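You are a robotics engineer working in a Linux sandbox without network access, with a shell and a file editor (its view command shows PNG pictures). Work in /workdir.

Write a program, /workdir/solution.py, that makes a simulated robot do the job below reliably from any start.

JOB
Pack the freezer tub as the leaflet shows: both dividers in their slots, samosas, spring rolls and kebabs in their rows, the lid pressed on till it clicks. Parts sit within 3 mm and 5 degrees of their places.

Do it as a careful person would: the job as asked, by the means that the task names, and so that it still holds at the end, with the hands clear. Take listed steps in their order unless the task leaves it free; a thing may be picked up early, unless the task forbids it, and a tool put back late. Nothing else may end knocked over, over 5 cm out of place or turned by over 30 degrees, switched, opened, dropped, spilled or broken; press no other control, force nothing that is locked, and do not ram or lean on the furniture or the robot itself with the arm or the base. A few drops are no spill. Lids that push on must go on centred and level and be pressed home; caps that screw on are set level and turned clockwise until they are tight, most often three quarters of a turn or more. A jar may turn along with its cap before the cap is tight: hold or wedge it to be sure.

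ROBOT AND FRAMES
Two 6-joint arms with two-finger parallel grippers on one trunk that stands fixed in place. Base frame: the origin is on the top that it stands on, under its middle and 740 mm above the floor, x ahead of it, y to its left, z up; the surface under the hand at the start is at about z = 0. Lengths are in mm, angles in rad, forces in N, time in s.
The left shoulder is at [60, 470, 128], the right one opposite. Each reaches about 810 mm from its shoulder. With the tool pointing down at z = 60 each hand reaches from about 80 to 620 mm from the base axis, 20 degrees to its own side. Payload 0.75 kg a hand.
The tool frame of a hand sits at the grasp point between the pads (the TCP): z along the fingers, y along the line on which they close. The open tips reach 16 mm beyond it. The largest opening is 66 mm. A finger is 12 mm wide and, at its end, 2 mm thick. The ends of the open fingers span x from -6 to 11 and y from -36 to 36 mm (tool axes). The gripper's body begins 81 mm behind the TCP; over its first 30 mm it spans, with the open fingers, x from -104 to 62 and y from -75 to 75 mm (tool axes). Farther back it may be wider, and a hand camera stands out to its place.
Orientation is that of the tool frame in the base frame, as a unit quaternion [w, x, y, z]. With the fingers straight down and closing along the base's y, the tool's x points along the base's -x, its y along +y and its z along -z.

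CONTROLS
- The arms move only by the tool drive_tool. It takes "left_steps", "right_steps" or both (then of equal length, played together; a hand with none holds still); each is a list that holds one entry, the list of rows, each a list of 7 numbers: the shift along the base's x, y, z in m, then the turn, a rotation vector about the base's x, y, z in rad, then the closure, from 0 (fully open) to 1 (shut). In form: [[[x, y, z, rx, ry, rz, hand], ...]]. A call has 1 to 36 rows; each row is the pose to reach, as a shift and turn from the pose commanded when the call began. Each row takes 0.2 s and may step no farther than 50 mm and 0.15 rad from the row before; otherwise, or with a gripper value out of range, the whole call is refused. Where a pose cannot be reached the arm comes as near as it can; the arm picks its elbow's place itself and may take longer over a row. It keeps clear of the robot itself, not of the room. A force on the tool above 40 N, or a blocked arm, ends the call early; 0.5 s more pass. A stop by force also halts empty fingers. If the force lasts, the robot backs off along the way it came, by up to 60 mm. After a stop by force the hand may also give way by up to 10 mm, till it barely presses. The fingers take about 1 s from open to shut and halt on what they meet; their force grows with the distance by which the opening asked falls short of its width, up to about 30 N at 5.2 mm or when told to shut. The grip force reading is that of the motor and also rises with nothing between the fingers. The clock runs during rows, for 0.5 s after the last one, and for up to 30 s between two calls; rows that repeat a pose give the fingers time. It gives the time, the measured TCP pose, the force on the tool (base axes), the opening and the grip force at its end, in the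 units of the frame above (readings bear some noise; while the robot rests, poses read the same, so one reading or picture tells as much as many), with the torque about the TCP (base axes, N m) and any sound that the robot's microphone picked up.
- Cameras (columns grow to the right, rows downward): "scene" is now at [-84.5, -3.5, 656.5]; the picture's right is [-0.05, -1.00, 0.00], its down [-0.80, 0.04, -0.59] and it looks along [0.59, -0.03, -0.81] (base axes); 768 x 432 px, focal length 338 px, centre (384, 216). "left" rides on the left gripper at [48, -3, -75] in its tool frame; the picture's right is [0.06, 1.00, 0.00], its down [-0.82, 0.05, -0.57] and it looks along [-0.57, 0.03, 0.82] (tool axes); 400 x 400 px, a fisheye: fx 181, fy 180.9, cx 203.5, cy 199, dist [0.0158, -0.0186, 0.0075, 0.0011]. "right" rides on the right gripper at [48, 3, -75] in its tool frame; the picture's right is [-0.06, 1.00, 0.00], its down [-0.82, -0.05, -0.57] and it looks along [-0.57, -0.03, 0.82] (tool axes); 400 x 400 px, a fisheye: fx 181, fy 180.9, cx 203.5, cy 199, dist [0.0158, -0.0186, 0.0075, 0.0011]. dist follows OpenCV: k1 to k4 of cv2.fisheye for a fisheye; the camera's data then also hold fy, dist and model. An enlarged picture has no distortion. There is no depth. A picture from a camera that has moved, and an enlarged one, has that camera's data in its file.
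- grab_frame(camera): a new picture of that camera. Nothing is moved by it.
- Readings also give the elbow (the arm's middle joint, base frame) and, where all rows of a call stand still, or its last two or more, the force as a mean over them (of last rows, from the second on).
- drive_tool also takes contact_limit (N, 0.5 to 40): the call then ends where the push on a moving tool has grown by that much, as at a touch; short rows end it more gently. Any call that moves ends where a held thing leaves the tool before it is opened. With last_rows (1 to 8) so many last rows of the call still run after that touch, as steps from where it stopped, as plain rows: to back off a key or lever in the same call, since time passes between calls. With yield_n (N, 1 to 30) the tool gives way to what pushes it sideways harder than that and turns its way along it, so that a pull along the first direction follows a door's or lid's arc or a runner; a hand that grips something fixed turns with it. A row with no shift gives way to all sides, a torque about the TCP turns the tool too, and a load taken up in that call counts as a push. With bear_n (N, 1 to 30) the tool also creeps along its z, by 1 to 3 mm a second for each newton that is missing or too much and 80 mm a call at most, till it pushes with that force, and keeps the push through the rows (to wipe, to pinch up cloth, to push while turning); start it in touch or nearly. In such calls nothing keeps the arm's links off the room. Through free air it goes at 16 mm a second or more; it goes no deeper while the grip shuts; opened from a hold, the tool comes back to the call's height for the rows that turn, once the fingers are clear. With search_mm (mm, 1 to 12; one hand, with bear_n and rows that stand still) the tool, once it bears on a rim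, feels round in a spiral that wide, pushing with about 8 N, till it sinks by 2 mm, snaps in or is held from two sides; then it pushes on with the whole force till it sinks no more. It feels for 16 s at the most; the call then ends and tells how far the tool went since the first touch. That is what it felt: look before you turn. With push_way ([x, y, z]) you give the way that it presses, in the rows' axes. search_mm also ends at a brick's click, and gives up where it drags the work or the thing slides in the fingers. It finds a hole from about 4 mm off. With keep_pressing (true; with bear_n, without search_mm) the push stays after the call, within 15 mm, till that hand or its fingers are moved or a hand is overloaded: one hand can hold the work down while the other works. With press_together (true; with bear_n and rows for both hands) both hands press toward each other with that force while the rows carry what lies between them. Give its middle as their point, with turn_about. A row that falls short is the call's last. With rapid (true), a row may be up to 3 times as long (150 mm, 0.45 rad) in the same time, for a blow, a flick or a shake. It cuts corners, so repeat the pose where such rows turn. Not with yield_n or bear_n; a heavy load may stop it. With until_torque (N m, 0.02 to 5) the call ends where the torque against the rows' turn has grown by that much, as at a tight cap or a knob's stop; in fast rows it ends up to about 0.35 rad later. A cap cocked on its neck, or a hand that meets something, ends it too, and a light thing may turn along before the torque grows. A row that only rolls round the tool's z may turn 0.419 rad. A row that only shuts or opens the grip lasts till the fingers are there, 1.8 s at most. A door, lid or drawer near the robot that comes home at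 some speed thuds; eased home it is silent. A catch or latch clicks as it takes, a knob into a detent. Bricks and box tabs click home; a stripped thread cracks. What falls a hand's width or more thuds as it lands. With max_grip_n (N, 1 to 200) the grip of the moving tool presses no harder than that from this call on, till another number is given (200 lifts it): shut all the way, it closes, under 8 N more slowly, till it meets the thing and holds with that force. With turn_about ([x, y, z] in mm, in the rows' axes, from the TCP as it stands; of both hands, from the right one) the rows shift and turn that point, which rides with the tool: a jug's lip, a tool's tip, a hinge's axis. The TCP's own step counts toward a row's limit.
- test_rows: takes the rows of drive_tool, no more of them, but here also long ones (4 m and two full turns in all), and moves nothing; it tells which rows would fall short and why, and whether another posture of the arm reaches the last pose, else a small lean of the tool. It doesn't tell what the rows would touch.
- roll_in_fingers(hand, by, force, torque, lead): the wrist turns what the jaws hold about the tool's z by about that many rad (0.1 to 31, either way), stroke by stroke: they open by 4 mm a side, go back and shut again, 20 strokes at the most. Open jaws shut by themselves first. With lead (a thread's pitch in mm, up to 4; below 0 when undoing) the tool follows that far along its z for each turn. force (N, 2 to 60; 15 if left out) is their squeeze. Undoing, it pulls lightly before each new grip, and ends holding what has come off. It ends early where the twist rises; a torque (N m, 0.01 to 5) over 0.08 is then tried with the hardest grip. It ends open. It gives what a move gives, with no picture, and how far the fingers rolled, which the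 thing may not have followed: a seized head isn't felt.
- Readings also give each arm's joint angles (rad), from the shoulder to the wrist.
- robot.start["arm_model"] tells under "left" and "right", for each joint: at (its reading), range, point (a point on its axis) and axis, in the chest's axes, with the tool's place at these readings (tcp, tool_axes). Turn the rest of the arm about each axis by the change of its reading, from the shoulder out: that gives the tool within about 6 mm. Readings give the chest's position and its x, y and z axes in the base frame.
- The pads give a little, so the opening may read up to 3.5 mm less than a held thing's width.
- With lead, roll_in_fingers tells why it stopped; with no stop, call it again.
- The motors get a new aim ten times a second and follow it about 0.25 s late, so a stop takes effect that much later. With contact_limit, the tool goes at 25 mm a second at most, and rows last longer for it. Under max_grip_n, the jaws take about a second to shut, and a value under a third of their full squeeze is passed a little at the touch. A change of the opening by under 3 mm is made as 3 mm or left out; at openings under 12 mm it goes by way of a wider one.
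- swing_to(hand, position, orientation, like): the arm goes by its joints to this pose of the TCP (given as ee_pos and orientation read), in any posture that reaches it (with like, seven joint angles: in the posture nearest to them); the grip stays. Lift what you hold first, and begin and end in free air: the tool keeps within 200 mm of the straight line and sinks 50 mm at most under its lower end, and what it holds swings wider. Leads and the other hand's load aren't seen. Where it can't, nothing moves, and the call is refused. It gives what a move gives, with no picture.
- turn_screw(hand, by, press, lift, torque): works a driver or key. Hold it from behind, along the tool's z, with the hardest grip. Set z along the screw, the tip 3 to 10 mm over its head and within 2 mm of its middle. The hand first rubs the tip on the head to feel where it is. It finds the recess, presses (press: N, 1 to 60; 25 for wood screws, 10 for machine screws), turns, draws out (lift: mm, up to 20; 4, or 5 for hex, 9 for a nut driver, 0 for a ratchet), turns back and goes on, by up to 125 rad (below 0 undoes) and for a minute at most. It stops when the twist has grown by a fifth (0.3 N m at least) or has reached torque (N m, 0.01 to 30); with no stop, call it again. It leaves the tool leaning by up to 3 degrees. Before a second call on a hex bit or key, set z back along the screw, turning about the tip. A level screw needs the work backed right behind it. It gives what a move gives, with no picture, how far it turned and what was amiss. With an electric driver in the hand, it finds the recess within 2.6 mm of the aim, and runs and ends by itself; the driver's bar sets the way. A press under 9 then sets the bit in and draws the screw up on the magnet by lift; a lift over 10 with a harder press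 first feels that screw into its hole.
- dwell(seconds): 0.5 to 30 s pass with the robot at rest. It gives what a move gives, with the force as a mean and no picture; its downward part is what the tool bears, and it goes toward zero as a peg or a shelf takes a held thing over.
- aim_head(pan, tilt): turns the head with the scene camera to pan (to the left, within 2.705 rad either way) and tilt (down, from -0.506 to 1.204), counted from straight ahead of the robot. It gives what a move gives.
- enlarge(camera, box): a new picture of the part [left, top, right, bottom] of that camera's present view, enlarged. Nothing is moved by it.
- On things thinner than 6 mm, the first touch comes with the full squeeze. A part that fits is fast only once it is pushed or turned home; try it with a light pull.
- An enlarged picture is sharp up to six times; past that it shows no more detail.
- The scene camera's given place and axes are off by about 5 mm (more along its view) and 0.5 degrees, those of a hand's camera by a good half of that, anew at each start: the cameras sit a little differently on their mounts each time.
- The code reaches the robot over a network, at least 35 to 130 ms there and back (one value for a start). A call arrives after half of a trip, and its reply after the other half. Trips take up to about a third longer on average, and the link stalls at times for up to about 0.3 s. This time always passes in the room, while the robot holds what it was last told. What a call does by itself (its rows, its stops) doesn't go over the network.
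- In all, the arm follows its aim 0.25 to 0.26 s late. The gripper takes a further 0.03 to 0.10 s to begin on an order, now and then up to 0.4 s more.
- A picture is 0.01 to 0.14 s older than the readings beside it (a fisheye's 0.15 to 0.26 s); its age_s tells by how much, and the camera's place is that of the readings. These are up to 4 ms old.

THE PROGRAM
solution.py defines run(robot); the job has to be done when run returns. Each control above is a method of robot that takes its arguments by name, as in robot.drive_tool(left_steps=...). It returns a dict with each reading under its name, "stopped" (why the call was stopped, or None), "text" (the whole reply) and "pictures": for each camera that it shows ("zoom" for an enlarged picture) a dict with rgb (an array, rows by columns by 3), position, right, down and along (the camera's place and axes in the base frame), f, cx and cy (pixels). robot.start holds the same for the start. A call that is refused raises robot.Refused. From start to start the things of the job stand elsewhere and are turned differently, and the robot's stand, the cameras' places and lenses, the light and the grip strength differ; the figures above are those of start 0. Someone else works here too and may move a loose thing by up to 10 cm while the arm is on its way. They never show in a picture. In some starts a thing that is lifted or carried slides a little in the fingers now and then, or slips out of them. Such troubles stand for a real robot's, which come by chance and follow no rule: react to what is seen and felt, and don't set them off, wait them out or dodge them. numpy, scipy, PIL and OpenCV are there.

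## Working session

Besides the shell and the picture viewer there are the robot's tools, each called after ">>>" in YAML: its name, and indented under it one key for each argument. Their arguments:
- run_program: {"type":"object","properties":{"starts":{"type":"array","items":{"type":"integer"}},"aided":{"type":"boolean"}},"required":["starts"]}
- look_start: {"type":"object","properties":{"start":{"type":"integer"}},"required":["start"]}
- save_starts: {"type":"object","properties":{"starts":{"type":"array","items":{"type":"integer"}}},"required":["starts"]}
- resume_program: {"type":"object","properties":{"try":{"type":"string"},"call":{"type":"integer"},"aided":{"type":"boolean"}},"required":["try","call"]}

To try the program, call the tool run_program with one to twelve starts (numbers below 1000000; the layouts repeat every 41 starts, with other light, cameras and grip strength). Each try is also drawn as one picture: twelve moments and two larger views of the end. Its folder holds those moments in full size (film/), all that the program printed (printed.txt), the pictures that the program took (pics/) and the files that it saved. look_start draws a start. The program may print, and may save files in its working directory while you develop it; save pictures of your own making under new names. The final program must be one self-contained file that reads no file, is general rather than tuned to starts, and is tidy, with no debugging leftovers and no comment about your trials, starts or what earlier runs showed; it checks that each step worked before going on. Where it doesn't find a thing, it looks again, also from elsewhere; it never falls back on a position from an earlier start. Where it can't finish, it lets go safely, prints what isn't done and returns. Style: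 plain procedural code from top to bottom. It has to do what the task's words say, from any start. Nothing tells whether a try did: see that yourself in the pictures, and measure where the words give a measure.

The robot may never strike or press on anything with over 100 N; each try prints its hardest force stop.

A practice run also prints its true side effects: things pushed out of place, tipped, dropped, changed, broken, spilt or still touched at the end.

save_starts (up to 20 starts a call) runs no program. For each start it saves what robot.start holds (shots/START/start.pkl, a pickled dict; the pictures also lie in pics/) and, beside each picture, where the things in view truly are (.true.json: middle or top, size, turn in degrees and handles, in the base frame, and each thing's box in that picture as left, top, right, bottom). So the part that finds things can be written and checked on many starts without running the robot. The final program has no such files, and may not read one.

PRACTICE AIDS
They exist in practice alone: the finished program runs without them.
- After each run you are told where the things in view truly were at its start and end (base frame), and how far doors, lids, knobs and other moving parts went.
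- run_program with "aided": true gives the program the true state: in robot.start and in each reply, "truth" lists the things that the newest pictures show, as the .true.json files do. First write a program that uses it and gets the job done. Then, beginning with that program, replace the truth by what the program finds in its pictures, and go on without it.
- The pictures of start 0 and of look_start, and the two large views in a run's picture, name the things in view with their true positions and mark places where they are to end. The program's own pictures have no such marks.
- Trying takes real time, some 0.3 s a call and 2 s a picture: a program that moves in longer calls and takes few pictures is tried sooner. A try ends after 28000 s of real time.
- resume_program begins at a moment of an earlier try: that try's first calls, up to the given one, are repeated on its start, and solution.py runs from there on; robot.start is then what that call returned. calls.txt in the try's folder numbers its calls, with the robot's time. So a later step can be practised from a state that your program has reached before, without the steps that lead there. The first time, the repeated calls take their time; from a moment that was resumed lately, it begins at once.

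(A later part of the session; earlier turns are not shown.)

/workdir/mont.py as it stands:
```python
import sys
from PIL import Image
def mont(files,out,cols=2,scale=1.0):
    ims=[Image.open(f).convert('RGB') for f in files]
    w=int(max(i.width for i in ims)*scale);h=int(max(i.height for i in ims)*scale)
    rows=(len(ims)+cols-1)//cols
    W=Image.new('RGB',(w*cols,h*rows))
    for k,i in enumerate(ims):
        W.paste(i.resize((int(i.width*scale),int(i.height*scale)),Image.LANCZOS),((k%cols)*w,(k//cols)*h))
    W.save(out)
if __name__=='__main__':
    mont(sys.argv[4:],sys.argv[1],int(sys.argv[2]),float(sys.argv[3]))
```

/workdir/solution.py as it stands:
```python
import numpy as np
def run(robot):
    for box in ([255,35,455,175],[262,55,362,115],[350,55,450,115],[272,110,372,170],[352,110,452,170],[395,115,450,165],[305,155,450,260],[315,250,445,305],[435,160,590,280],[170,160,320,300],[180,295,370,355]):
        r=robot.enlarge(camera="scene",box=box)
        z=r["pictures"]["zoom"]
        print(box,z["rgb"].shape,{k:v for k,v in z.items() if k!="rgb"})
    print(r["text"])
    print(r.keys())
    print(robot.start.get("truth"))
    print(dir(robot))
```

View /workdir/tmp/rect.png

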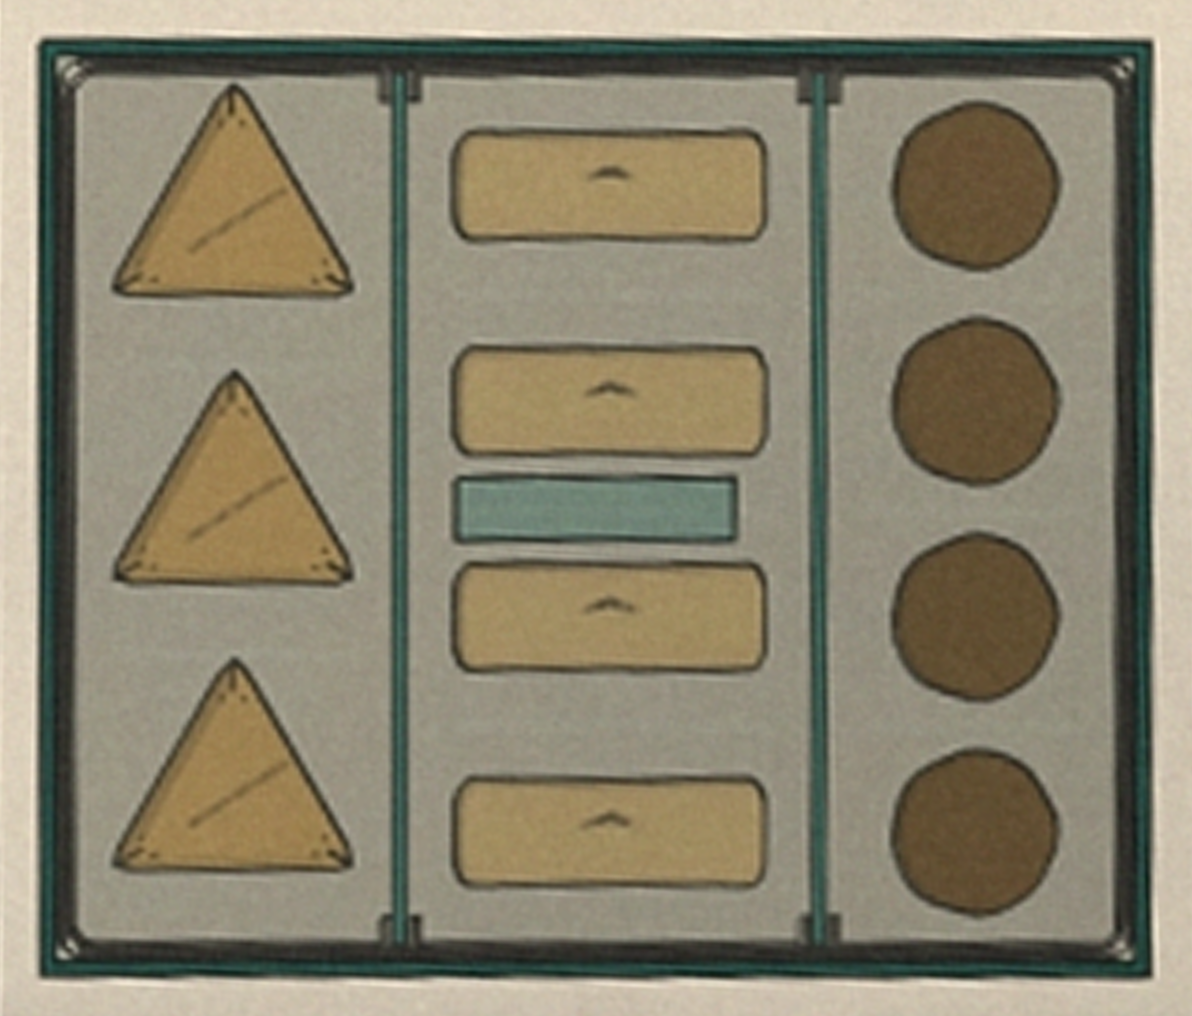

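```bash
cd /workdir
cat > base0.py <<'EOF'
import numpy as np, pickle, time
from scipy.spatial.transform import Rotation as Rot
def qR(q): return Rot.from_quat([q[1],q[2],q[3],q[0]]).as_matrix()
DOWN=np.diag([-1.,1,-1])
def ori(yaw=0,tx=0,ty=0):
    return Rot.from_rotvec(np.radians([tx,ty,0])).as_matrix()@Rot.from_euler('z',yaw,degrees=True).as_matrix()@DOWN
S={}
LOG=[]
def keep(r,tag=''):
    if 'left_ee_pos' in r: S['r']=r
    LOG.append((tag,{k:v for k,v in r.items()}))
    return r
def pose(a): return np.array(S['r'][a+'_ee_pos']),qR(S['r'][a+'_orientation'])
def rel(robot,a,d,w=(0,0,0),g=0,step=40,hold=0,tag='',**kw):
    d=np.array(d,float);w=np.array(w,float)
    n=int(max(1,np.ceil(np.linalg.norm(d)/step),np.ceil(np.linalg.norm(w)/0.13)))
    rows=[list(d*i/n/1000)+list(w*i/n)+[g] for i in range(1,n+1)]
    rows+=[rows[-1]]*hold
    return keep(robot.drive_tool(**{a+'_steps':[[[float(x) for x in r] for r in rows]]},**kw),tag)
def go(robot,a,p,R,g=0,**kw):
    p0,R0=pose(a)
    r=rel(robot,a,np.array(p)-p0,Rot.from_matrix(R@R0.T).as_rotvec(),g,**kw)
    p1,R1=pose(a)
    print(a,'to',p,'err',np.round(p1-p,1),np.round(np.degrees(Rot.from_matrix(R1@R.T).as_rotvec()),2),'F',r[a+'_force'],r['stopped'],'t',r['time'],list(r['pictures']))
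    return r
def dump():
    pickle.dump(LOG,open('log.pkl','wb'))
EOF
cat base0.py > solution.py; cat >> solution.py <<'EOF'
def run(robot):
    keep(robot.start)
    a='right'
    t=time.time()
    r=go(robot,a,[380,-90,150],ori(0))
    print(r['text'], time.time()-t)
    r=go(robot,a,[380,-90,150],ori(0))
    r=go(robot,a,[380,-90,150],ori(0))
    t=time.time()
    r=keep(robot.grab_frame(camera=a));print(r['text'],list(r), time.time()-t)
    for box in ([0,0,400,400],[50,20,350,320],[100,50,300,250],[150,130,250,230]):
        r=keep(robot.enlarge(camera=a,box=box));z=r['pictures']['zoom']
        print(z['rgb'].shape,{k:v for k,v in z.items() if k!="rgb"})
    r=go(robot,a,[430,-63,85],ori(0))
    r=go(robot,a,[430,-63,85],ori(0))
    r=keep(robot.grab_frame(camera=a))
    r=keep(robot.enlarge(camera=a,box=[150,150,250,250]))
    r=keep(robot.enlarge(camera='scene',box=[340,90,500,230]))
    for i in range(8):
        p0,R0=pose(a); rel(robot,a,[1,0,0]); print('x+1',np.round(pose(a)[0]-p0,1),S['r'][a+'_force'])
    for i in range(8):
        p0,R0=pose(a); rel(robot,a,[-1,0,0]); print('x-1',np.round(pose(a)[0]-p0,1),S['r'][a+'_force'])
    for i in range(8):
        p0,R0=pose(a); rel(robot,a,[0,1,0]); print('y+1',np.round(pose(a)[0]-p0,1),S['r'][a+'_force'])
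    for i in range(8):
        p0,R0=pose(a); rel(robot,a,[0,-1,0]); print('y-1',np.round(pose(a)[0]-p0,1),S['r'][a+'_force'])
    for i in range(8):
        p0,R0=pose(a); rel(robot,a,[0,0,2]); print('z+2',np.round(pose(a)[0]-p0,1),S['r'][a+'_force'])
    for i in range(8):
        p0,R0=pose(a); rel(robot,a,[0,0,-2]); print('z-2',np.round(pose(a)[0]-p0,1),S['r'][a+'_force'])
    r=go(robot,a,[300,-150,250],ori(0))
    print(robot.test_rows(right_steps=[[[0.2,0.15,-0.2,0,0,0,0]]])['text'])
    dump()
EOF
```

```text
(no output)
```

>>> run_program:
  starts: [0]
  aided: true

```text
start 0: the program ran to its end; ended at 48 s after 63 calls; force stops 0; side effects: none; picture: runs/004_start0/film.png
truly, at the start (base frame, mm): freezer tub middle [402.0, -8.0, 33.0], turned -90.0 degrees; teal divider middle [245.0, -8.0, 38.0], turned -90.0 degrees; teal divider middle [205.0, -8.0, 38.0], turned -90.0 degrees; samosa middle [146.0, 318.0, 11.0], turned -133.0 degrees; samosa middle [397.0, 280.0, 23.0], turned -31.0 degrees; samosa middle [534.0, 360.0, 14.0], turned 36.0 degrees; spring roll middle [435.0, 380.0, 24.0], turned -87.0 degrees; spring roll middle [355.0, 393.0, 24.0], turned -88.0 degrees; spring roll middle [153.0, 148.0, 12.0], turned -115.0 degrees; spring roll middle [306.0, 267.0, 24.0], turned -93.0 degrees; kebab middle [465.0, 187.0, 21.0], turned -90.0 degrees; kebab middle [385.0, 187.0, 21.0], turned -20.0 degrees; kebab middle [155.0, 63.0, 9.0], turned 179.0 degrees; kebab middle [237.0, 274.0, 21.0], turned -31.0 degrees; clear lid middle [378.0, -304.0, 27.0], turned 0.0 degrees; yellow napkin middle [386.0, -594.0, 18.0], its own corners [[355.0, -617.0, 1.0], [272.0, -558.0, 13.0], [461.0, -622.0, 18.0], [483.0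, -660.0, 1.0]], 20% lying open
truly, at the end (base frame, mm): freezer tub middle [402.0, -8.0, 33.0], turned -90.0 degrees; teal divider middle [245.0, -8.0, 38.0], turned -90.0 degrees; teal divider middle [205.0, -8.0, 38.0], turned -90.0 degrees; samosa middle [146.0, 318.0, 11.0], turned -133.0 degrees; samosa middle [397.0, 280.0, 23.0], turned -31.0 degrees; samosa middle [534.0, 360.0, 14.0], turned 36.0 degrees; spring roll middle [435.0, 380.0, 24.0], turned -87.0 degrees; spring roll middle [355.0, 393.0, 24.0], turned -88.0 degrees; spring roll middle [153.0, 148.0, 12.0], turned -115.0 degrees; spring roll middle [306.0, 267.0, 24.0], turned -93.0 degrees; kebab middle [465.0, 187.0, 21.0], turned -90.0 degrees; kebab middle [385.0, 187.0, 21.0], turned -20.0 degrees; kebab middle [155.0, 63.0, 9.0], turned 179.0 degrees; kebab middle [237.0, 274.0, 21.0], turned -31.0 degrees; clear lid middle [378.0, -304.0, 27.0], turned 0.0 degrees; white divider holder middle [225.0, -8.0, 22.0], turned -90.0 degrees
ray([ 0.0607,  0.9981, -0.0052]), 'down': array([ 0.8145, -0.0465,  0.5784]), 'along': array([ 0.5771, -0.0394, -0.8157]), 'f': 671.4, 'cx': 214.4, 'cy': 278.6, 'age_s': 0.224}
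right to [430, -63, 85] err [-3.6 -3.   2.6] [ 0.11  0.11 -0.23] F [-6.4, -6.4, -0.7] None t 5.9 []
right to [430, -63, 85] err [0.3 1.5 0.4] [ 0.46 -0.11 -0.23] F [-7.3, -6.1, -1.0] None t 6.7 []
x+1 [ 1.4 -0.3  0.2] [-6.4, -6.8, -1.9]
x+1 [ 0.9 -0.3 -1. ] [-7.1, -7.3, -2.4]
x+1 [1.4 0.7 0.3] [-6.9, -6.3, -1.4]
x+1 [ 1.3 -0.7  0.3] [-6.1, -7.5, -1.5]
x+1 [1.1 1.  0.2] [-6.4, -8.3, -1.3]
x+1 [ 1.  -0.3  0.7] [-6.8, -7.5, -2.1]
x+1 [ 0.4 -0.1 -0.8] [-6.9, -6.7, -1.3]
x+1 [ 1.5 -0.1  0.4] [-7.3, -6.9, -0.4]
x-1 [0.1 0.  0. ] [-4.1, -3.6, -0.8]
x-1 [ 0.3  0.3 -0.1] [1.4, 2.2, 2.2]
x-1 [-0.1  0.  -0.1] [2.0, 2.1, 1.8]
x-1 [-0.8 -0.9 -3. ] [3.6, 4.4, 2.3]
x-1 [-1.  -1.2 -3.6] [5.6, 5.8, 2.0]
x-1 [-1.4  0.  -2.2] [6.3, 6.4, 0.6]
x-1 [-0.9  0.8 -0.4] [5.6, 7.3, 0.6]
x-1 [-1.4 -0.5 -2.7] [7.7, 8.0, 0.6]
y+1 [-0.1  0.   0.1] [8.1, 7.6, 0.1]
y+1 [-1.1  1.3  0.4] [1.9, 2.6, -0.3]
y+1 [-0.8  0.5 -0.1] [-1.5, -1.8, -2.7]
y+1 [0.3 0.4 2. ] [-2.9, -3.3, -2.0]
y+1 [0.  1.9 3.5] [-4.3, -4.3, -2.2]
y+1 [-0.2  1.   1. ] [-5.2, -6.0, -1.0]
y+1 [0.3 1.9 3.9] [-5.8, -7.2, -1.4]
y+1 [0.5 0.5 1. ] [-7.6, -7.9, -1.2]
y-1 [0.  0.1 0. ] [-4.7, -6.1, -0.7]
y-1 [0.  0.1 0. ] [1.2, 0.3, 1.3]
y-1 [ 0.2 -0.2 -1.1] [3.6, 4.3, 1.1]
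y-1 [-1.1 -1.  -3.5] [5.3, 5.5, 1.3]
y-1 [-0.7 -1.2 -3. ] [5.9, 7.2, 0.8]
y-1 [ 0.4 -1.3 -1.2] [7.7, 6.8, 0.6]
y-1 [-0.7 -1.1 -3.8] [7.8, 7.3, 0.4]
y-1 [-0.1 -0.6 -0.6] [7.4, 7.3, -0.4]
z+2 [ 0.4 -1.   0.1] [4.5, 5.6, -2.4]
z+2 [-0.4 -0.8  0.6] [2.2, 1.1, -2.9]
z+2 [-0.5 -0.4  0.6] [-0.3, 0.3, -2.6]
z+2 [-0.1  0.1  2.5] [-0.5, -0.2, -2.6]
z+2 [ 0.  -0.2  1.7] [0.3, 0.6, -2.5]
z+2 [0.5 0.4 3.7] [-0.6, -1.0, -3.8]
z+2 [-0.1  0.4  2.1] [-1.3, -0.3, -2.9]
z+2 [-0.1 -0.3  1.1] [-1.0, -0.6, -3.2]
z-2 [0.1 0.  0.4] [1.4, 1.6, -2.0]
z-2 [0.6 0.5 0.3] [3.5, 4.7, -0.2]
z-2 [0.7 0.8 0.2] [4.5, 5.0, 0.2]
z-2 [ 0.3  0.3 -2.1] [7.4, 8.1, 1.5]
z-2 [ 0.4  0.4 -0.2] [7.1, 7.6, 1.0]
z-2 [-0.5 -0.3 -2.9] [7.0, 7.2, 2.3]
z-2 [ 0.  -0.5 -2.1] [7.7, 8.1, 0.2]
z-2 [ 0.1  0.2 -1.1] [6.7, 6.6, 0.2]
right to [300, -150, 250] err [5.2 3.8 6.5] [ 0.57 -0.23  0.11] F [4.6, 4.8, 3.1] None t 47.5 []
right hand would fall short: row 1 (row 1: the arm is stretched; short by 79.0 mm and 0.0 rad; no clear posture reaches the last pose from here; it does with the tool turned by [0.367, -0.367, 0.0] rad about the base axes)
```

```bash
cd /workdir; R=runs/004_start0; ls $R $R/pics | tr '\n' ' '; head -c 3500 $R/printed.txt | cut -c1-420; python3 mont.py tmp/a.png 3 1.3 $(ls $R/pics/*.png | grep -v 000_ | head -7)
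```

```text
runs/004_start0: calls.txt film film.png log.pkl pics printed.txt solution.py  runs/004_start0/pics: 000_left.json 000_left.png 000_right.json 000_right.png 000_scene.json 000_scene.png 004_right.json 004_right.png 005_zoom.json 005_zoom.png 006_zoom.json 006_zoom.png 007_zoom.json 007_zoom.png 008_zoom.json 008_zoom.png 012_right.json 012_right.png 013_zoom.json 013_zoom.png 014_zoom.json 014_zoom.png right to [380, -90, 150] err [-2.7 -2.7 -0.8] [-0.57  0.    0.23] F [-4.0, -5.5, -2.0] None t 2.6 []
time: 2.6
left_ee_pos: [354.7, 468.3, 258.8]
left_orientation: [-0.007, 0.0, 1.0, 0.002]
left_force: [0.4, -0.5, 0.6]
left_torque: [-0.04, 0.1, -0.02]
left_gripper_width: 65.9
left_grasp_force: 0.0
left_joint angles: [0.007, -0.201, 0.0, 1.688, -0.003, 1.669, 0.007]
left_elbow: [59.2, 470.0, 434.1]
right_ee_pos: [377.3, -92.7, 149.2]
right_orientation: [0.0, -0.002, 1.0, -0.005]
right_force: [-4.0, -5.5, -2.0]
right_torque: [0.13, -0.05, -0.02]
right_gripper_width: 65.9
right_grasp_force: 0.0
right_joint angles: [0.874, 0.497, 0.0, 1.122, -0.005, 1.531, 0.871]
right_elbow: [185.1, -319.9, 362.9]
right joints allow a turn about the tool's z of: [2.094, -3.84]
chest position: [0.1, -0.2, 128.0]
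chest axes: [[1.0, 0.0, 0.0], [0.0, 1.0, 0.0], [0.0, 0.0, 1.0]]
head pan, tilt: [-0.047, 0.935] 1.629896640777588
right to [380, -90, 150] err [ 1.2  1.4 -0.3] [-0.46  0.    0.11] F [-6.4, -5.9, -2.2] None t 3.4 []
right to [380, -90, 150] err [ 2.1  1.7 -5.2] [-0.46 -0.23 -0.11] F [3.6, 4.9, 2.3] None t 4.2 []
taken ['stopped', 'text', 'taken', 'truth', 'pictures'] 0.5098249912261963
(400, 400, 3) {'position': array([334.2, -85.7, 220.4]), 'right': array([ 0.0607,  0.9981, -0.0052]), 'down': array([ 0.8144, -0.0465,  0.5785]), 'along': array([ 0.5771, -0.0393, -0.8157]), 'f': 93.2, 'cx': 199.8, 'cy': 199.8, 'age_s': 0.238}
(400, 400, 3) {'position': array([334.2, -85.7, 220.4]), 'right': array([ 0.0607,  0.9981, -0.0052]), 'down': array([ 0.8144, -0.0465,  0.5785]), 'along': array([ 0.5771, -0.0393, -0.8157]), 'f': 93.2, 'cx': 199.8, 'cy': 199.8, 'age_s': 0.238}
(400, 400, 3) {'position': array([334.2, -85.7, 220.4]), 'right': array([ 0.0607,  0.9981, -0.0052]), 'down': array([ 0.8144, -0.0465,  0.5784]), 'along': array([ 0.5771, -0.0394, -0.8157]), 'f': 237.4, 'cx': 209.2, 'cy': 312.0, 'age_s': 0.214}
(400, 400, 3) {'position': array([334.2, -85.8, 220.4]), 'right': array([ 0.0607,  0.9981, -0.0052]), 'down': array([ 0.8145, -0.0465,  0.5784]), 'along': array([ 0.5771, -0.0394, -0.8157]), 'f': 671.4, 'cx': 214.4, 'cy': 278.6, 'age_s': 0.224}
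right to [430, -63, 85] err [-3.6 -3.   2.6] [ 0.11  0.11 -0.23] F [-6.4, -6.4, -0.7] None t 5.9 []
right to [430, -63, 85] err [0.3 1.5 0.4] [ 0.46 -0.11 -0.23] F [-7.3, -6.1, -1.0] None t 6.7 []
x+1 [ 1.4 -0.3  0.2] [-6.4, -6.8, -1.9]
x+1 [ 0.9 -0.3 -1. ] [-7.1, -7.3, -2.4]
x+1 [1.4 0.7 0.3] [-6.9, -6.3, -1.4]
x+1 [ 1.3 -0.7  0.3] [-6.1, -7.5, -1.5]
x+1 [1.1 1.  0.2] [-6.4, -8.3, -1.3]
x+1 [ 1.  -0.3  0.7] [-6.8, -7.5, -2.1]
x+1 [ 0.4 -0.1 -0.8] [-6.9, -6.7, -1.3]
x+1 [ 1.5 -0.1  0.4] [-7.3, -6.9, -0.4]
x-1 [0.1 0.  0. ] [-4.1, -3.6, -0.8]
x-1 [ 0.3  0.3 -0.1] [1.4, 2.2, 2.2]
x-1 [-0.1  0.  -0.1] [2.0, 2.1, 1.8]
x-1 [-0.8 -0.9 -3. ] [3.6, 4.4, 2.3]
x-1 [-1.  -1.2 -3.6] [5.6, 5.8, 2.0]
x-1 [-1.4  0.  -2.2] [6.3, 6.4, 0.6]
x-1 [-0.9  0.8 -0.4] [5.6, 7.3, 0.6]
x-1 [-1.4 -0.5 -2.7] [7.7, 8.0, 0.6]
y+1 [-0.1  0.   0.1] [8.1, 7.6, 0.1]
y+1 [-1.1  1.3  0.4] [1.9, 2.6, -0.3]
y+1 [-0.8  0.5 -0.1] [-1.5, -1.8, -2.7]
y+1 [0.3 0.4 2. ] [-2.9, -3.3, -2.0]
y+1 [0.  1.9 3.5] [-4.3, -4.3, -2.2]
y+1 [-0.2  1.   1. ] [-5.2, -6.0, -1.0]
y+1 [0.3 1.9 3.9] [-5.8, -7.2, -1.4]
y+1 [0.5 0.5 1. ] [-7.6, -7.9, -1.2]
y-1 [0.  0.1 0. ] [-4.7, -6.1, -0.7]
y-1 [0.  0.1 0. ] [1.2, 0.3, 1.3]
y-1 [ 0.2 -0.2 -1.1] [3.6, 4.3, 1.1]
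y-1 [-1.1 -1.  -3.5] [5.3, 5.5, 1.3]
y-1 [-0.7 -1.2 -3. ] [5.9, 7.2, 0.8]
y-1 [ 0.4 -1.3 -1.2] [7.7, 6.8, 0.6]
y-
```

View /workdir/tmp/a.png

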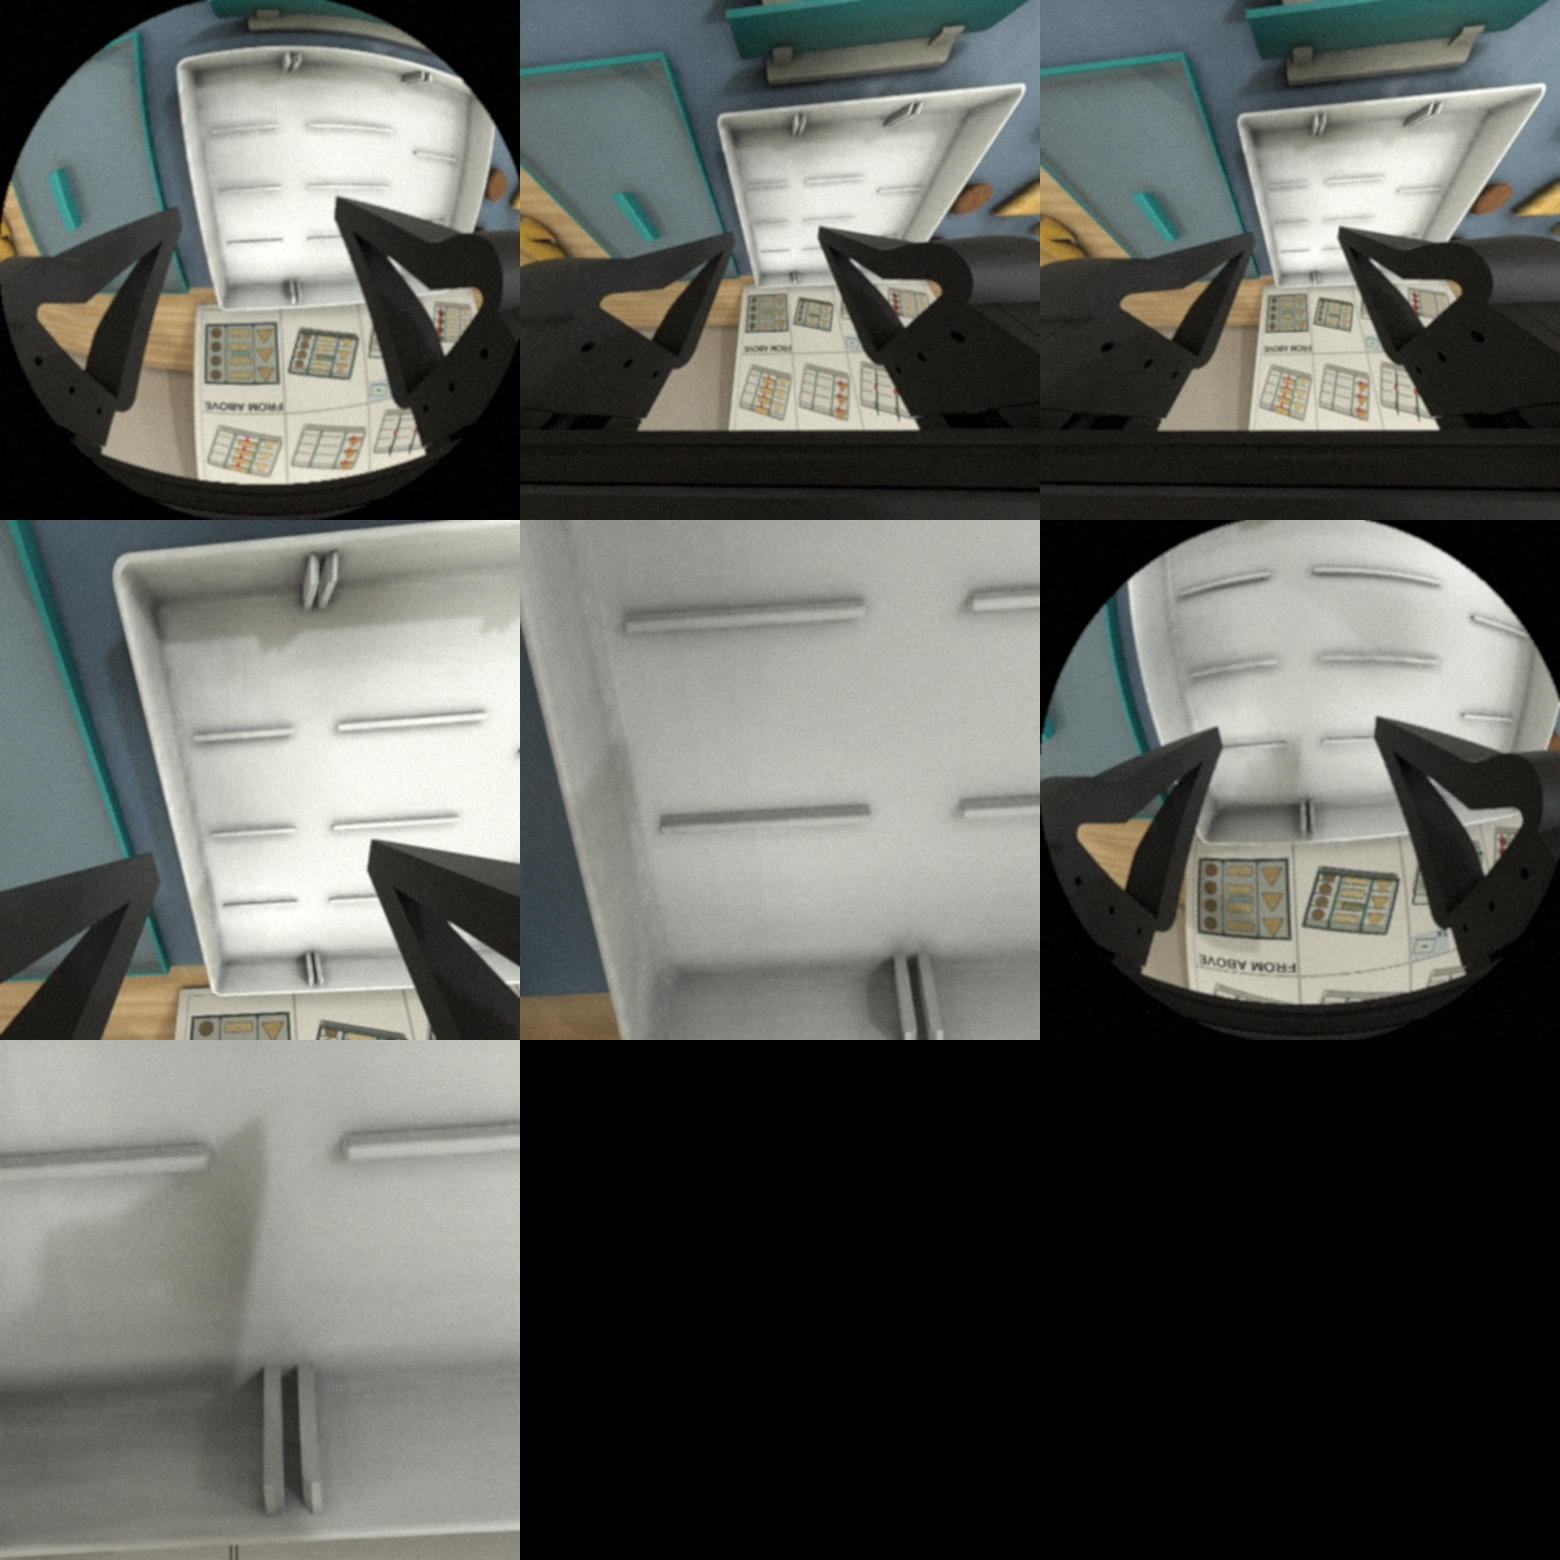

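```bash
cd /workdir; cat >> base0.py <<'EOF'
def proj(c,P):
    d=np.array(P,float)-c['position']
    x,y,z=d@np.array(c['right']),d@np.array(c['down']),d@np.array(c['along'])
    if c.get('model')=='fisheye':
        r=np.hypot(x,y);th=np.arctan2(r,z);k=c['dist']
        td=th*(1+k[0]*th**2+k[1]*th**4+k[2]*th**6+k[3]*th**8)
        return np.stack([c['cx']+c['f']*td*x/r,c['cy']+c['fy']*td*y/r],-1)
    return np.stack([c['cx']+c['f']*x/z,c['cy']+c['f']*y/z],-1)
def zoomat(robot,cam,P,w,h,tag='',name='scene'):
    u,v=proj(cam,P)
    return keep(robot.enlarge(camera=name,box=[int(u-w/2),int(v-h/2),int(u+w/2),int(v+h/2)]),tag)
EOF
cat base0.py > solution.py; cat >> solution.py <<'EOF'
def run(robot):
    keep(robot.start)
    cam=robot.start['pictures']['scene']
    for P in ([500,45,35],[500,-63,35],[300,45,35],[300,-63,35],[490,100,30],[310,-115,30],[400,-8,15]):
        zoomat(robot,cam,P,80,44,'tub')
    zoomat(robot,cam,[402,-8,30],190,106,'tuball')
    zoomat(robot,cam,[225,70,30],80,44,'rack')
    zoomat(robot,cam,[378,-304,30],80,44,'knob')
    zoomat(robot,cam,[250,-410,15],80,44,'lidcorner')
    a='right'
    al=np.array(cam['along']);dn=np.array(cam['down']);rt=np.array(cam['right'])
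    P=np.array([250,-100,280.])
    # tool z along the picture's down
    R=np.stack([np.cross(-rt,dn),-rt,dn],1)
    R=Rot.from_rotvec([0,0,0]).as_matrix()@R
    for g in (0,1):
        go(robot,a,P,R,g=g,hold=4)
        zoomat(robot,cam,P-40*dn,200,112,'finger')
        zoomat(robot,cam,P-50*dn,400,224,'finger')
        keep(robot.grab_frame(camera=a),'fingerh')
    R=R@Rot.from_euler('z',90,degrees=True).as_matrix()
    go(robot,a,P,R,g=1)
    zoomat(robot,cam,P-40*dn,200,112,'finger')
    zoomat(robot,cam,P-50*dn,400,224,'finger')
    go(robot,a,[330,-200,200],ori(0))
    rng=np.random.default_rng(0)
    for a,sg in (('right',-1),('left',1)):
        for i in range(30):
            p=[rng.uniform(300,420),sg*rng.uniform(20,140),rng.uniform(100,190)]
            R=ori(rng.uniform(-60,60) if i%2 else 0,*(rng.uniform(-15,15,2) if i%3 else (0,0)))
            go(robot,a,p,R,tag='calmove',hold=1)
            keep(robot.grab_frame(camera=a),'cal')
        go(robot,a,[350,sg*400,230],ori(0))
    dump()
EOF
```

```text
(no output)
```

>>> run_program:
  starts: [0,2]
  aided: true

```text
start 0: the program ran to its end; ended at 133 s after 145 calls; force stops 0; side effects: none; picture: runs/005_start0/film.png
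truly, at the start (base frame, mm): freezer tub middle [402.0, -8.0, 33.0], turned -90.0 degrees; teal divider middle [245.0, -8.0, 38.0], turned -90.0 degrees; teal divider middle [205.0, -8.0, 38.0], turned -90.0 degrees; samosa middle [146.0, 318.0, 11.0], turned -133.0 degrees; samosa middle [397.0, 280.0, 23.0], turned -31.0 degrees; samosa middle [534.0, 360.0, 14.0], turned 36.0 degrees; spring roll middle [435.0, 380.0, 24.0], turned -87.0 degrees; spring roll middle [355.0, 393.0, 24.0], turned -88.0 degrees; spring roll middle [153.0, 148.0, 12.0], turned -115.0 degrees; spring roll middle [306.0, 267.0, 24.0], turned -93.0 degrees; kebab middle [465.0, 187.0, 21.0], turned -90.0 degrees; kebab middle [385.0, 187.0, 21.0], turned -20.0 degrees; kebab middle [155.0, 63.0, 9.0], turned 179.0 degrees; kebab middle [237.0, 274.0, 21.0], turned -31.0 degrees; clear lid middle [378.0, -304.0, 27.0], turned 0.0 degrees; yellow napkin middle [386.0, -594.0, 18.0], its own corners [[355.0, -617.0, 1.0], [272.0, -558.0, 13.0], [461.0, -622.0, 18.0], [483.0, -660.0, 1.0]], 20% lying open
truly, at the end (base frame, mm): freezer tub middle [402.0, -8.0, 33.0], turned -90.0 degrees; teal divider middle [245.0, -8.0, 38.0], turned -90.0 degrees; teal divider middle [205.0, -8.0, 38.0], turned -90.0 degrees; samosa middle [146.0, 318.0, 11.0], turned -133.0 degrees; samosa middle [397.0, 280.0, 23.0], turned -31.0 degrees; samosa middle [534.0, 360.0, 14.0], turned 36.0 degrees; spring roll middle [435.0, 380.0, 24.0], turned -87.0 degrees; spring roll middle [355.0, 393.0, 24.0], turned -88.0 degrees; spring roll middle [153.0, 148.0, 12.0], turned -115.0 degrees; spring roll middle [306.0, 267.0, 24.0], turned -93.0 degrees; kebab middle [465.0, 187.0, 21.0], turned -90.0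 degrees; kebab middle [385.0, 187.0, 21.0], turned -20.0 degrees; kebab middle [155.0, 63.0, 9.0], turned 179.0 degrees; kebab middle [237.0, 274.0, 21.0], turned -31.0 degrees; clear lid middle [378.0, -304.0, 27.0], turned 0.0 degrees; yellow napkin middle [386.0, -594.0, 18.0], its own corners [[355.0, -617.0, 1.0], [272.0, -558.0, 13.0], [461.0, -622.0, 18.0], [483.0, -660.0, 1.0]], 20% lying open
521, 144.99755412927567] err [-0.2 -1.4  2.9] [ 0.54 -0.7  -0.03] F [-5.4, 7.0, -3.1] None t 97.8 []
left to [307.54745981459655, 107.10570365309322, 107.89910980835381] err [ 3.4 -0.  -4.3] [0.25 0.65 0.88] F [4.4, -5.0, -0.2] None t 99.7 []
left to [356.6760404100014, 129.51463203690628, 168.9325405964985] err [-3.1 -0.7 -4.5] [ 1.23  0.07 -0.81] F [0.7, -0.7, -1.7] None t 102.0 []
left to [315.28836108586876, 28.827548639675843, 106.32936282122962] err [-0.2  2.1 10.8] [-1.3   0.74  0.58] F [-4.4, 7.3, -0.7] None t 104.3 []
left to [359.5886032558624, 39.62520994357763, 160.63600939545464] err [-0.3 -0.9 -4.8] [0.15 0.87 0.06] F [-3.9, 5.3, -2.3] None t 106.0 []
left to [360.8963832653433, 114.75988789518445, 108.34709279710427] err [ 1.5 -0.8 -2.7] [ 1.03 -0.11 -0.46] F [4.8, -5.9, -0.2] None t 107.7 []
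left to [369.45102039882033, 43.66819367550423, 172.73230766322115] err [0.1 0.4 7.2] [-1.06 -0.72 -0.46] F [-6.0, 9.4, -4.4] None t 109.4 []
left to [415.5622968149121, 116.11004439303308, 143.31344469177418] err [ 2.6  0.9 -9.5] [1.06 0.54 0.59] F [8.0, -8.3, 1.9] None t 110.9 []
left to [378.6145276789656, 129.64289152488666, 105.87433747701623] err [-1.7 -0.1  3.1] [ 1.   -0.73 -0.07] F [5.1, -5.7, 0.7] None t 113.0 []
left to [345.81777359594867, 59.06547393208453, 189.46240940889857] err [-1.  -0.6  6.5] [-1.21  0.78  0.05] F [-4.6, 8.7, -3.9] None t 115.1 []
left to [350.71540757097375, 125.30346870461554, 107.81333849934047] err [ 0.1 -0.7 -6.9] [ 1.26  0.22 -0.55] F [5.8, -6.3, 1.2] None t 116.8 []
left to [338.6744069687798, 115.59670192952655, 120.27955976880986] err [1.4 1.  0.7] [-0.46  0.8   0.57] F [4.6, -4.8, 0.5] None t 118.5 []
left to [343.4769540581483, 70.09377346452558, 148.72689852671482] err [-2.   2.6 -2.9] [ 0.15  2.01 -0.43] F [-1.1, 1.4, -1.9] None t 120.8 []
left to [389.3256871616879, 122.22510946811083, 112.50385112081779] err [-1.9 -2.   9.7] [ 0.64 -2.05 -0.28] F [-6.7, 5.8, -1.9] None t 123.1 []
left to [417.8193987446152, 121.25486748424721, 138.16958368996114] err [  1.8  -2.6 -10.8] [ 1.62  0.63 -0.08] F [5.4, -6.6, 0.6] None t 125.7 []
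left to [416.8781285822826, 80.44123750406948, 167.8101884725515] err [2.1 4.1 9.3] [-2.69  0.35  4.4 ] F [-0.5, 0.4, 0.9] None t 128.0 []
left to [403.6543489316502, 104.18822792742473, 126.45318303771019] err [ -1.6   0.6 -11.4] [ 1.68  1.1  -0.07] F [5.0, -5.7, 0.7] None t 130.0 []
left to [350, 400, 230] err [ 1.2 -0.6  8.5] [-1.6   0.57  0.46] F [2.5, -0.9, -1.1] None t 132.5 []

start 2: the program crashed; ended at 4 s after 14 calls; force stops 0; side effects: none; picture: runs/005_start2/film.png
truly, at the start (base frame, mm): freezer tub middle [402.0, -8.0, 33.0], turned -90.0 degrees; teal divider middle [245.0, -8.0, 38.0], turned -90.0 degrees; teal divider middle [205.0, -8.0, 38.0], turned -90.0 degrees; samosa middle [253.0, 276.0, 23.0], turned -82.0 degrees; samosa middle [366.0, 291.0, 23.0], turned 27.0 degrees; samosa middle [468.0, 317.0, 23.0], turned 77.0 degrees; spring roll middle [516.0, 419.0, 24.0], turned -102.0 degrees; spring roll middle [552.0, 287.0, 12.0], turned 107.0 degrees; spring roll middle [271.0, 386.0, 24.0], turned -88.0 degrees; spring roll middle [132.0, 306.0, 12.0], turned 61.0 degrees; kebab middle [465.0, 187.0, 21.0], turned -90.0 degrees; kebab middle [396.0, 173.0, 21.0], turned -112.0 degrees; kebab middle [116.0, 177.0, 9.0], turned 69.0 degrees; kebab middle [140.0, 22.0, 9.0], turned -119.0 degrees; clear lid middle [309.0, -293.0, 27.0], turned 180.0 degrees; yellow napkin middle [386.0, -594.0, 18.0], its own corners [[355.0, -617.0, 1.0], [272.0, -558.0, 13.0], [461.0, -622.0, 18.0], [483.0, -660.0, 1.0]], 20% lying open
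truly, at the end (base frame, mm): freezer tub middle [402.0, -8.0, 33.0], turned -90.0 degrees; teal divider middle [245.0, -8.0, 38.0], turned -90.0 degrees; teal divider middle [205.0, -8.0, 38.0], turned -90.0 degrees; samosa middle [253.0, 276.0, 23.0], turned -82.0 degrees; samosa middle [366.0, 291.0, 23.0], turned 27.0 degrees; samosa middle [468.0, 317.0, 23.0], turned 77.0 degrees; spring roll middle [516.0, 419.0, 24.0], turned -102.0 degrees; spring roll middle [552.0, 287.0, 12.0], turned 107.0 degrees; spring roll middle [271.0, 386.0, 24.0], turned -88.0 degrees; spring roll middle [132.0, 306.0, 12.0], turned 61.0 degrees; kebab middle [465.0, 187.0, 21.0], turned -90.0 degrees; kebab middle [396.0, 173.0, 21.0], turned -112.0 degrees; kebab middle [116.0, 177.0, 9.0], turned 69.0 degrees; kebab middle [140.0, 22.0, 9.0], turned -119.0 degrees; clear lid middle [309.0, -293.0, 27.0], turned 180.0 degrees; white divider holder middle [225.0, -8.0, 22.0], turned -90.0 degrees
right to [ 250. -100.  280.] err [ 38.2 -98.6 -21.8] [-7.000e-01 -1.605e+01  1.000e-02] F [-5.5, -3.2, -3.1] None t 3.5 []
Traceback (most recent call last):
  File "solution.py", line 57, in run
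    zoomat(robot,cam,P-50*dn,400,224,'finger')
    ~~~~~~^^^^^^^^^^^^^^^^^^^^^^^^^^^^^^^^^^^^
  File "solution.py", line 38, in zoomat
    return keep(robot.enlarge(camera=name,box=[int(u-w/2),int(v-h/2),int(u+w/2),int(v+h/2)]),tag)
                ~~~~~~~~~~~~~^^^^^^^^^^^^^^^^^^^^^^^^^^^^^^^^^^^^^^^^^^^^^^^^^^^^^^^^^^^^^^^
Refused: -5 is not a number from 0 to 432
```

```bash
cd /workdir; ls runs; R=$(ls -d runs/*_start0 | tail -1); python3 mont.py tmp/a.png 2 1 $(ls $R/pics/*_zoom.png | head -8);  python3 mont.py tmp/b.png 2 1 $(ls $R/pics/*_zoom.png | tail -n +9)
```

```text
002_start0
003_start3
004_start0
005_start0
005_start2
```

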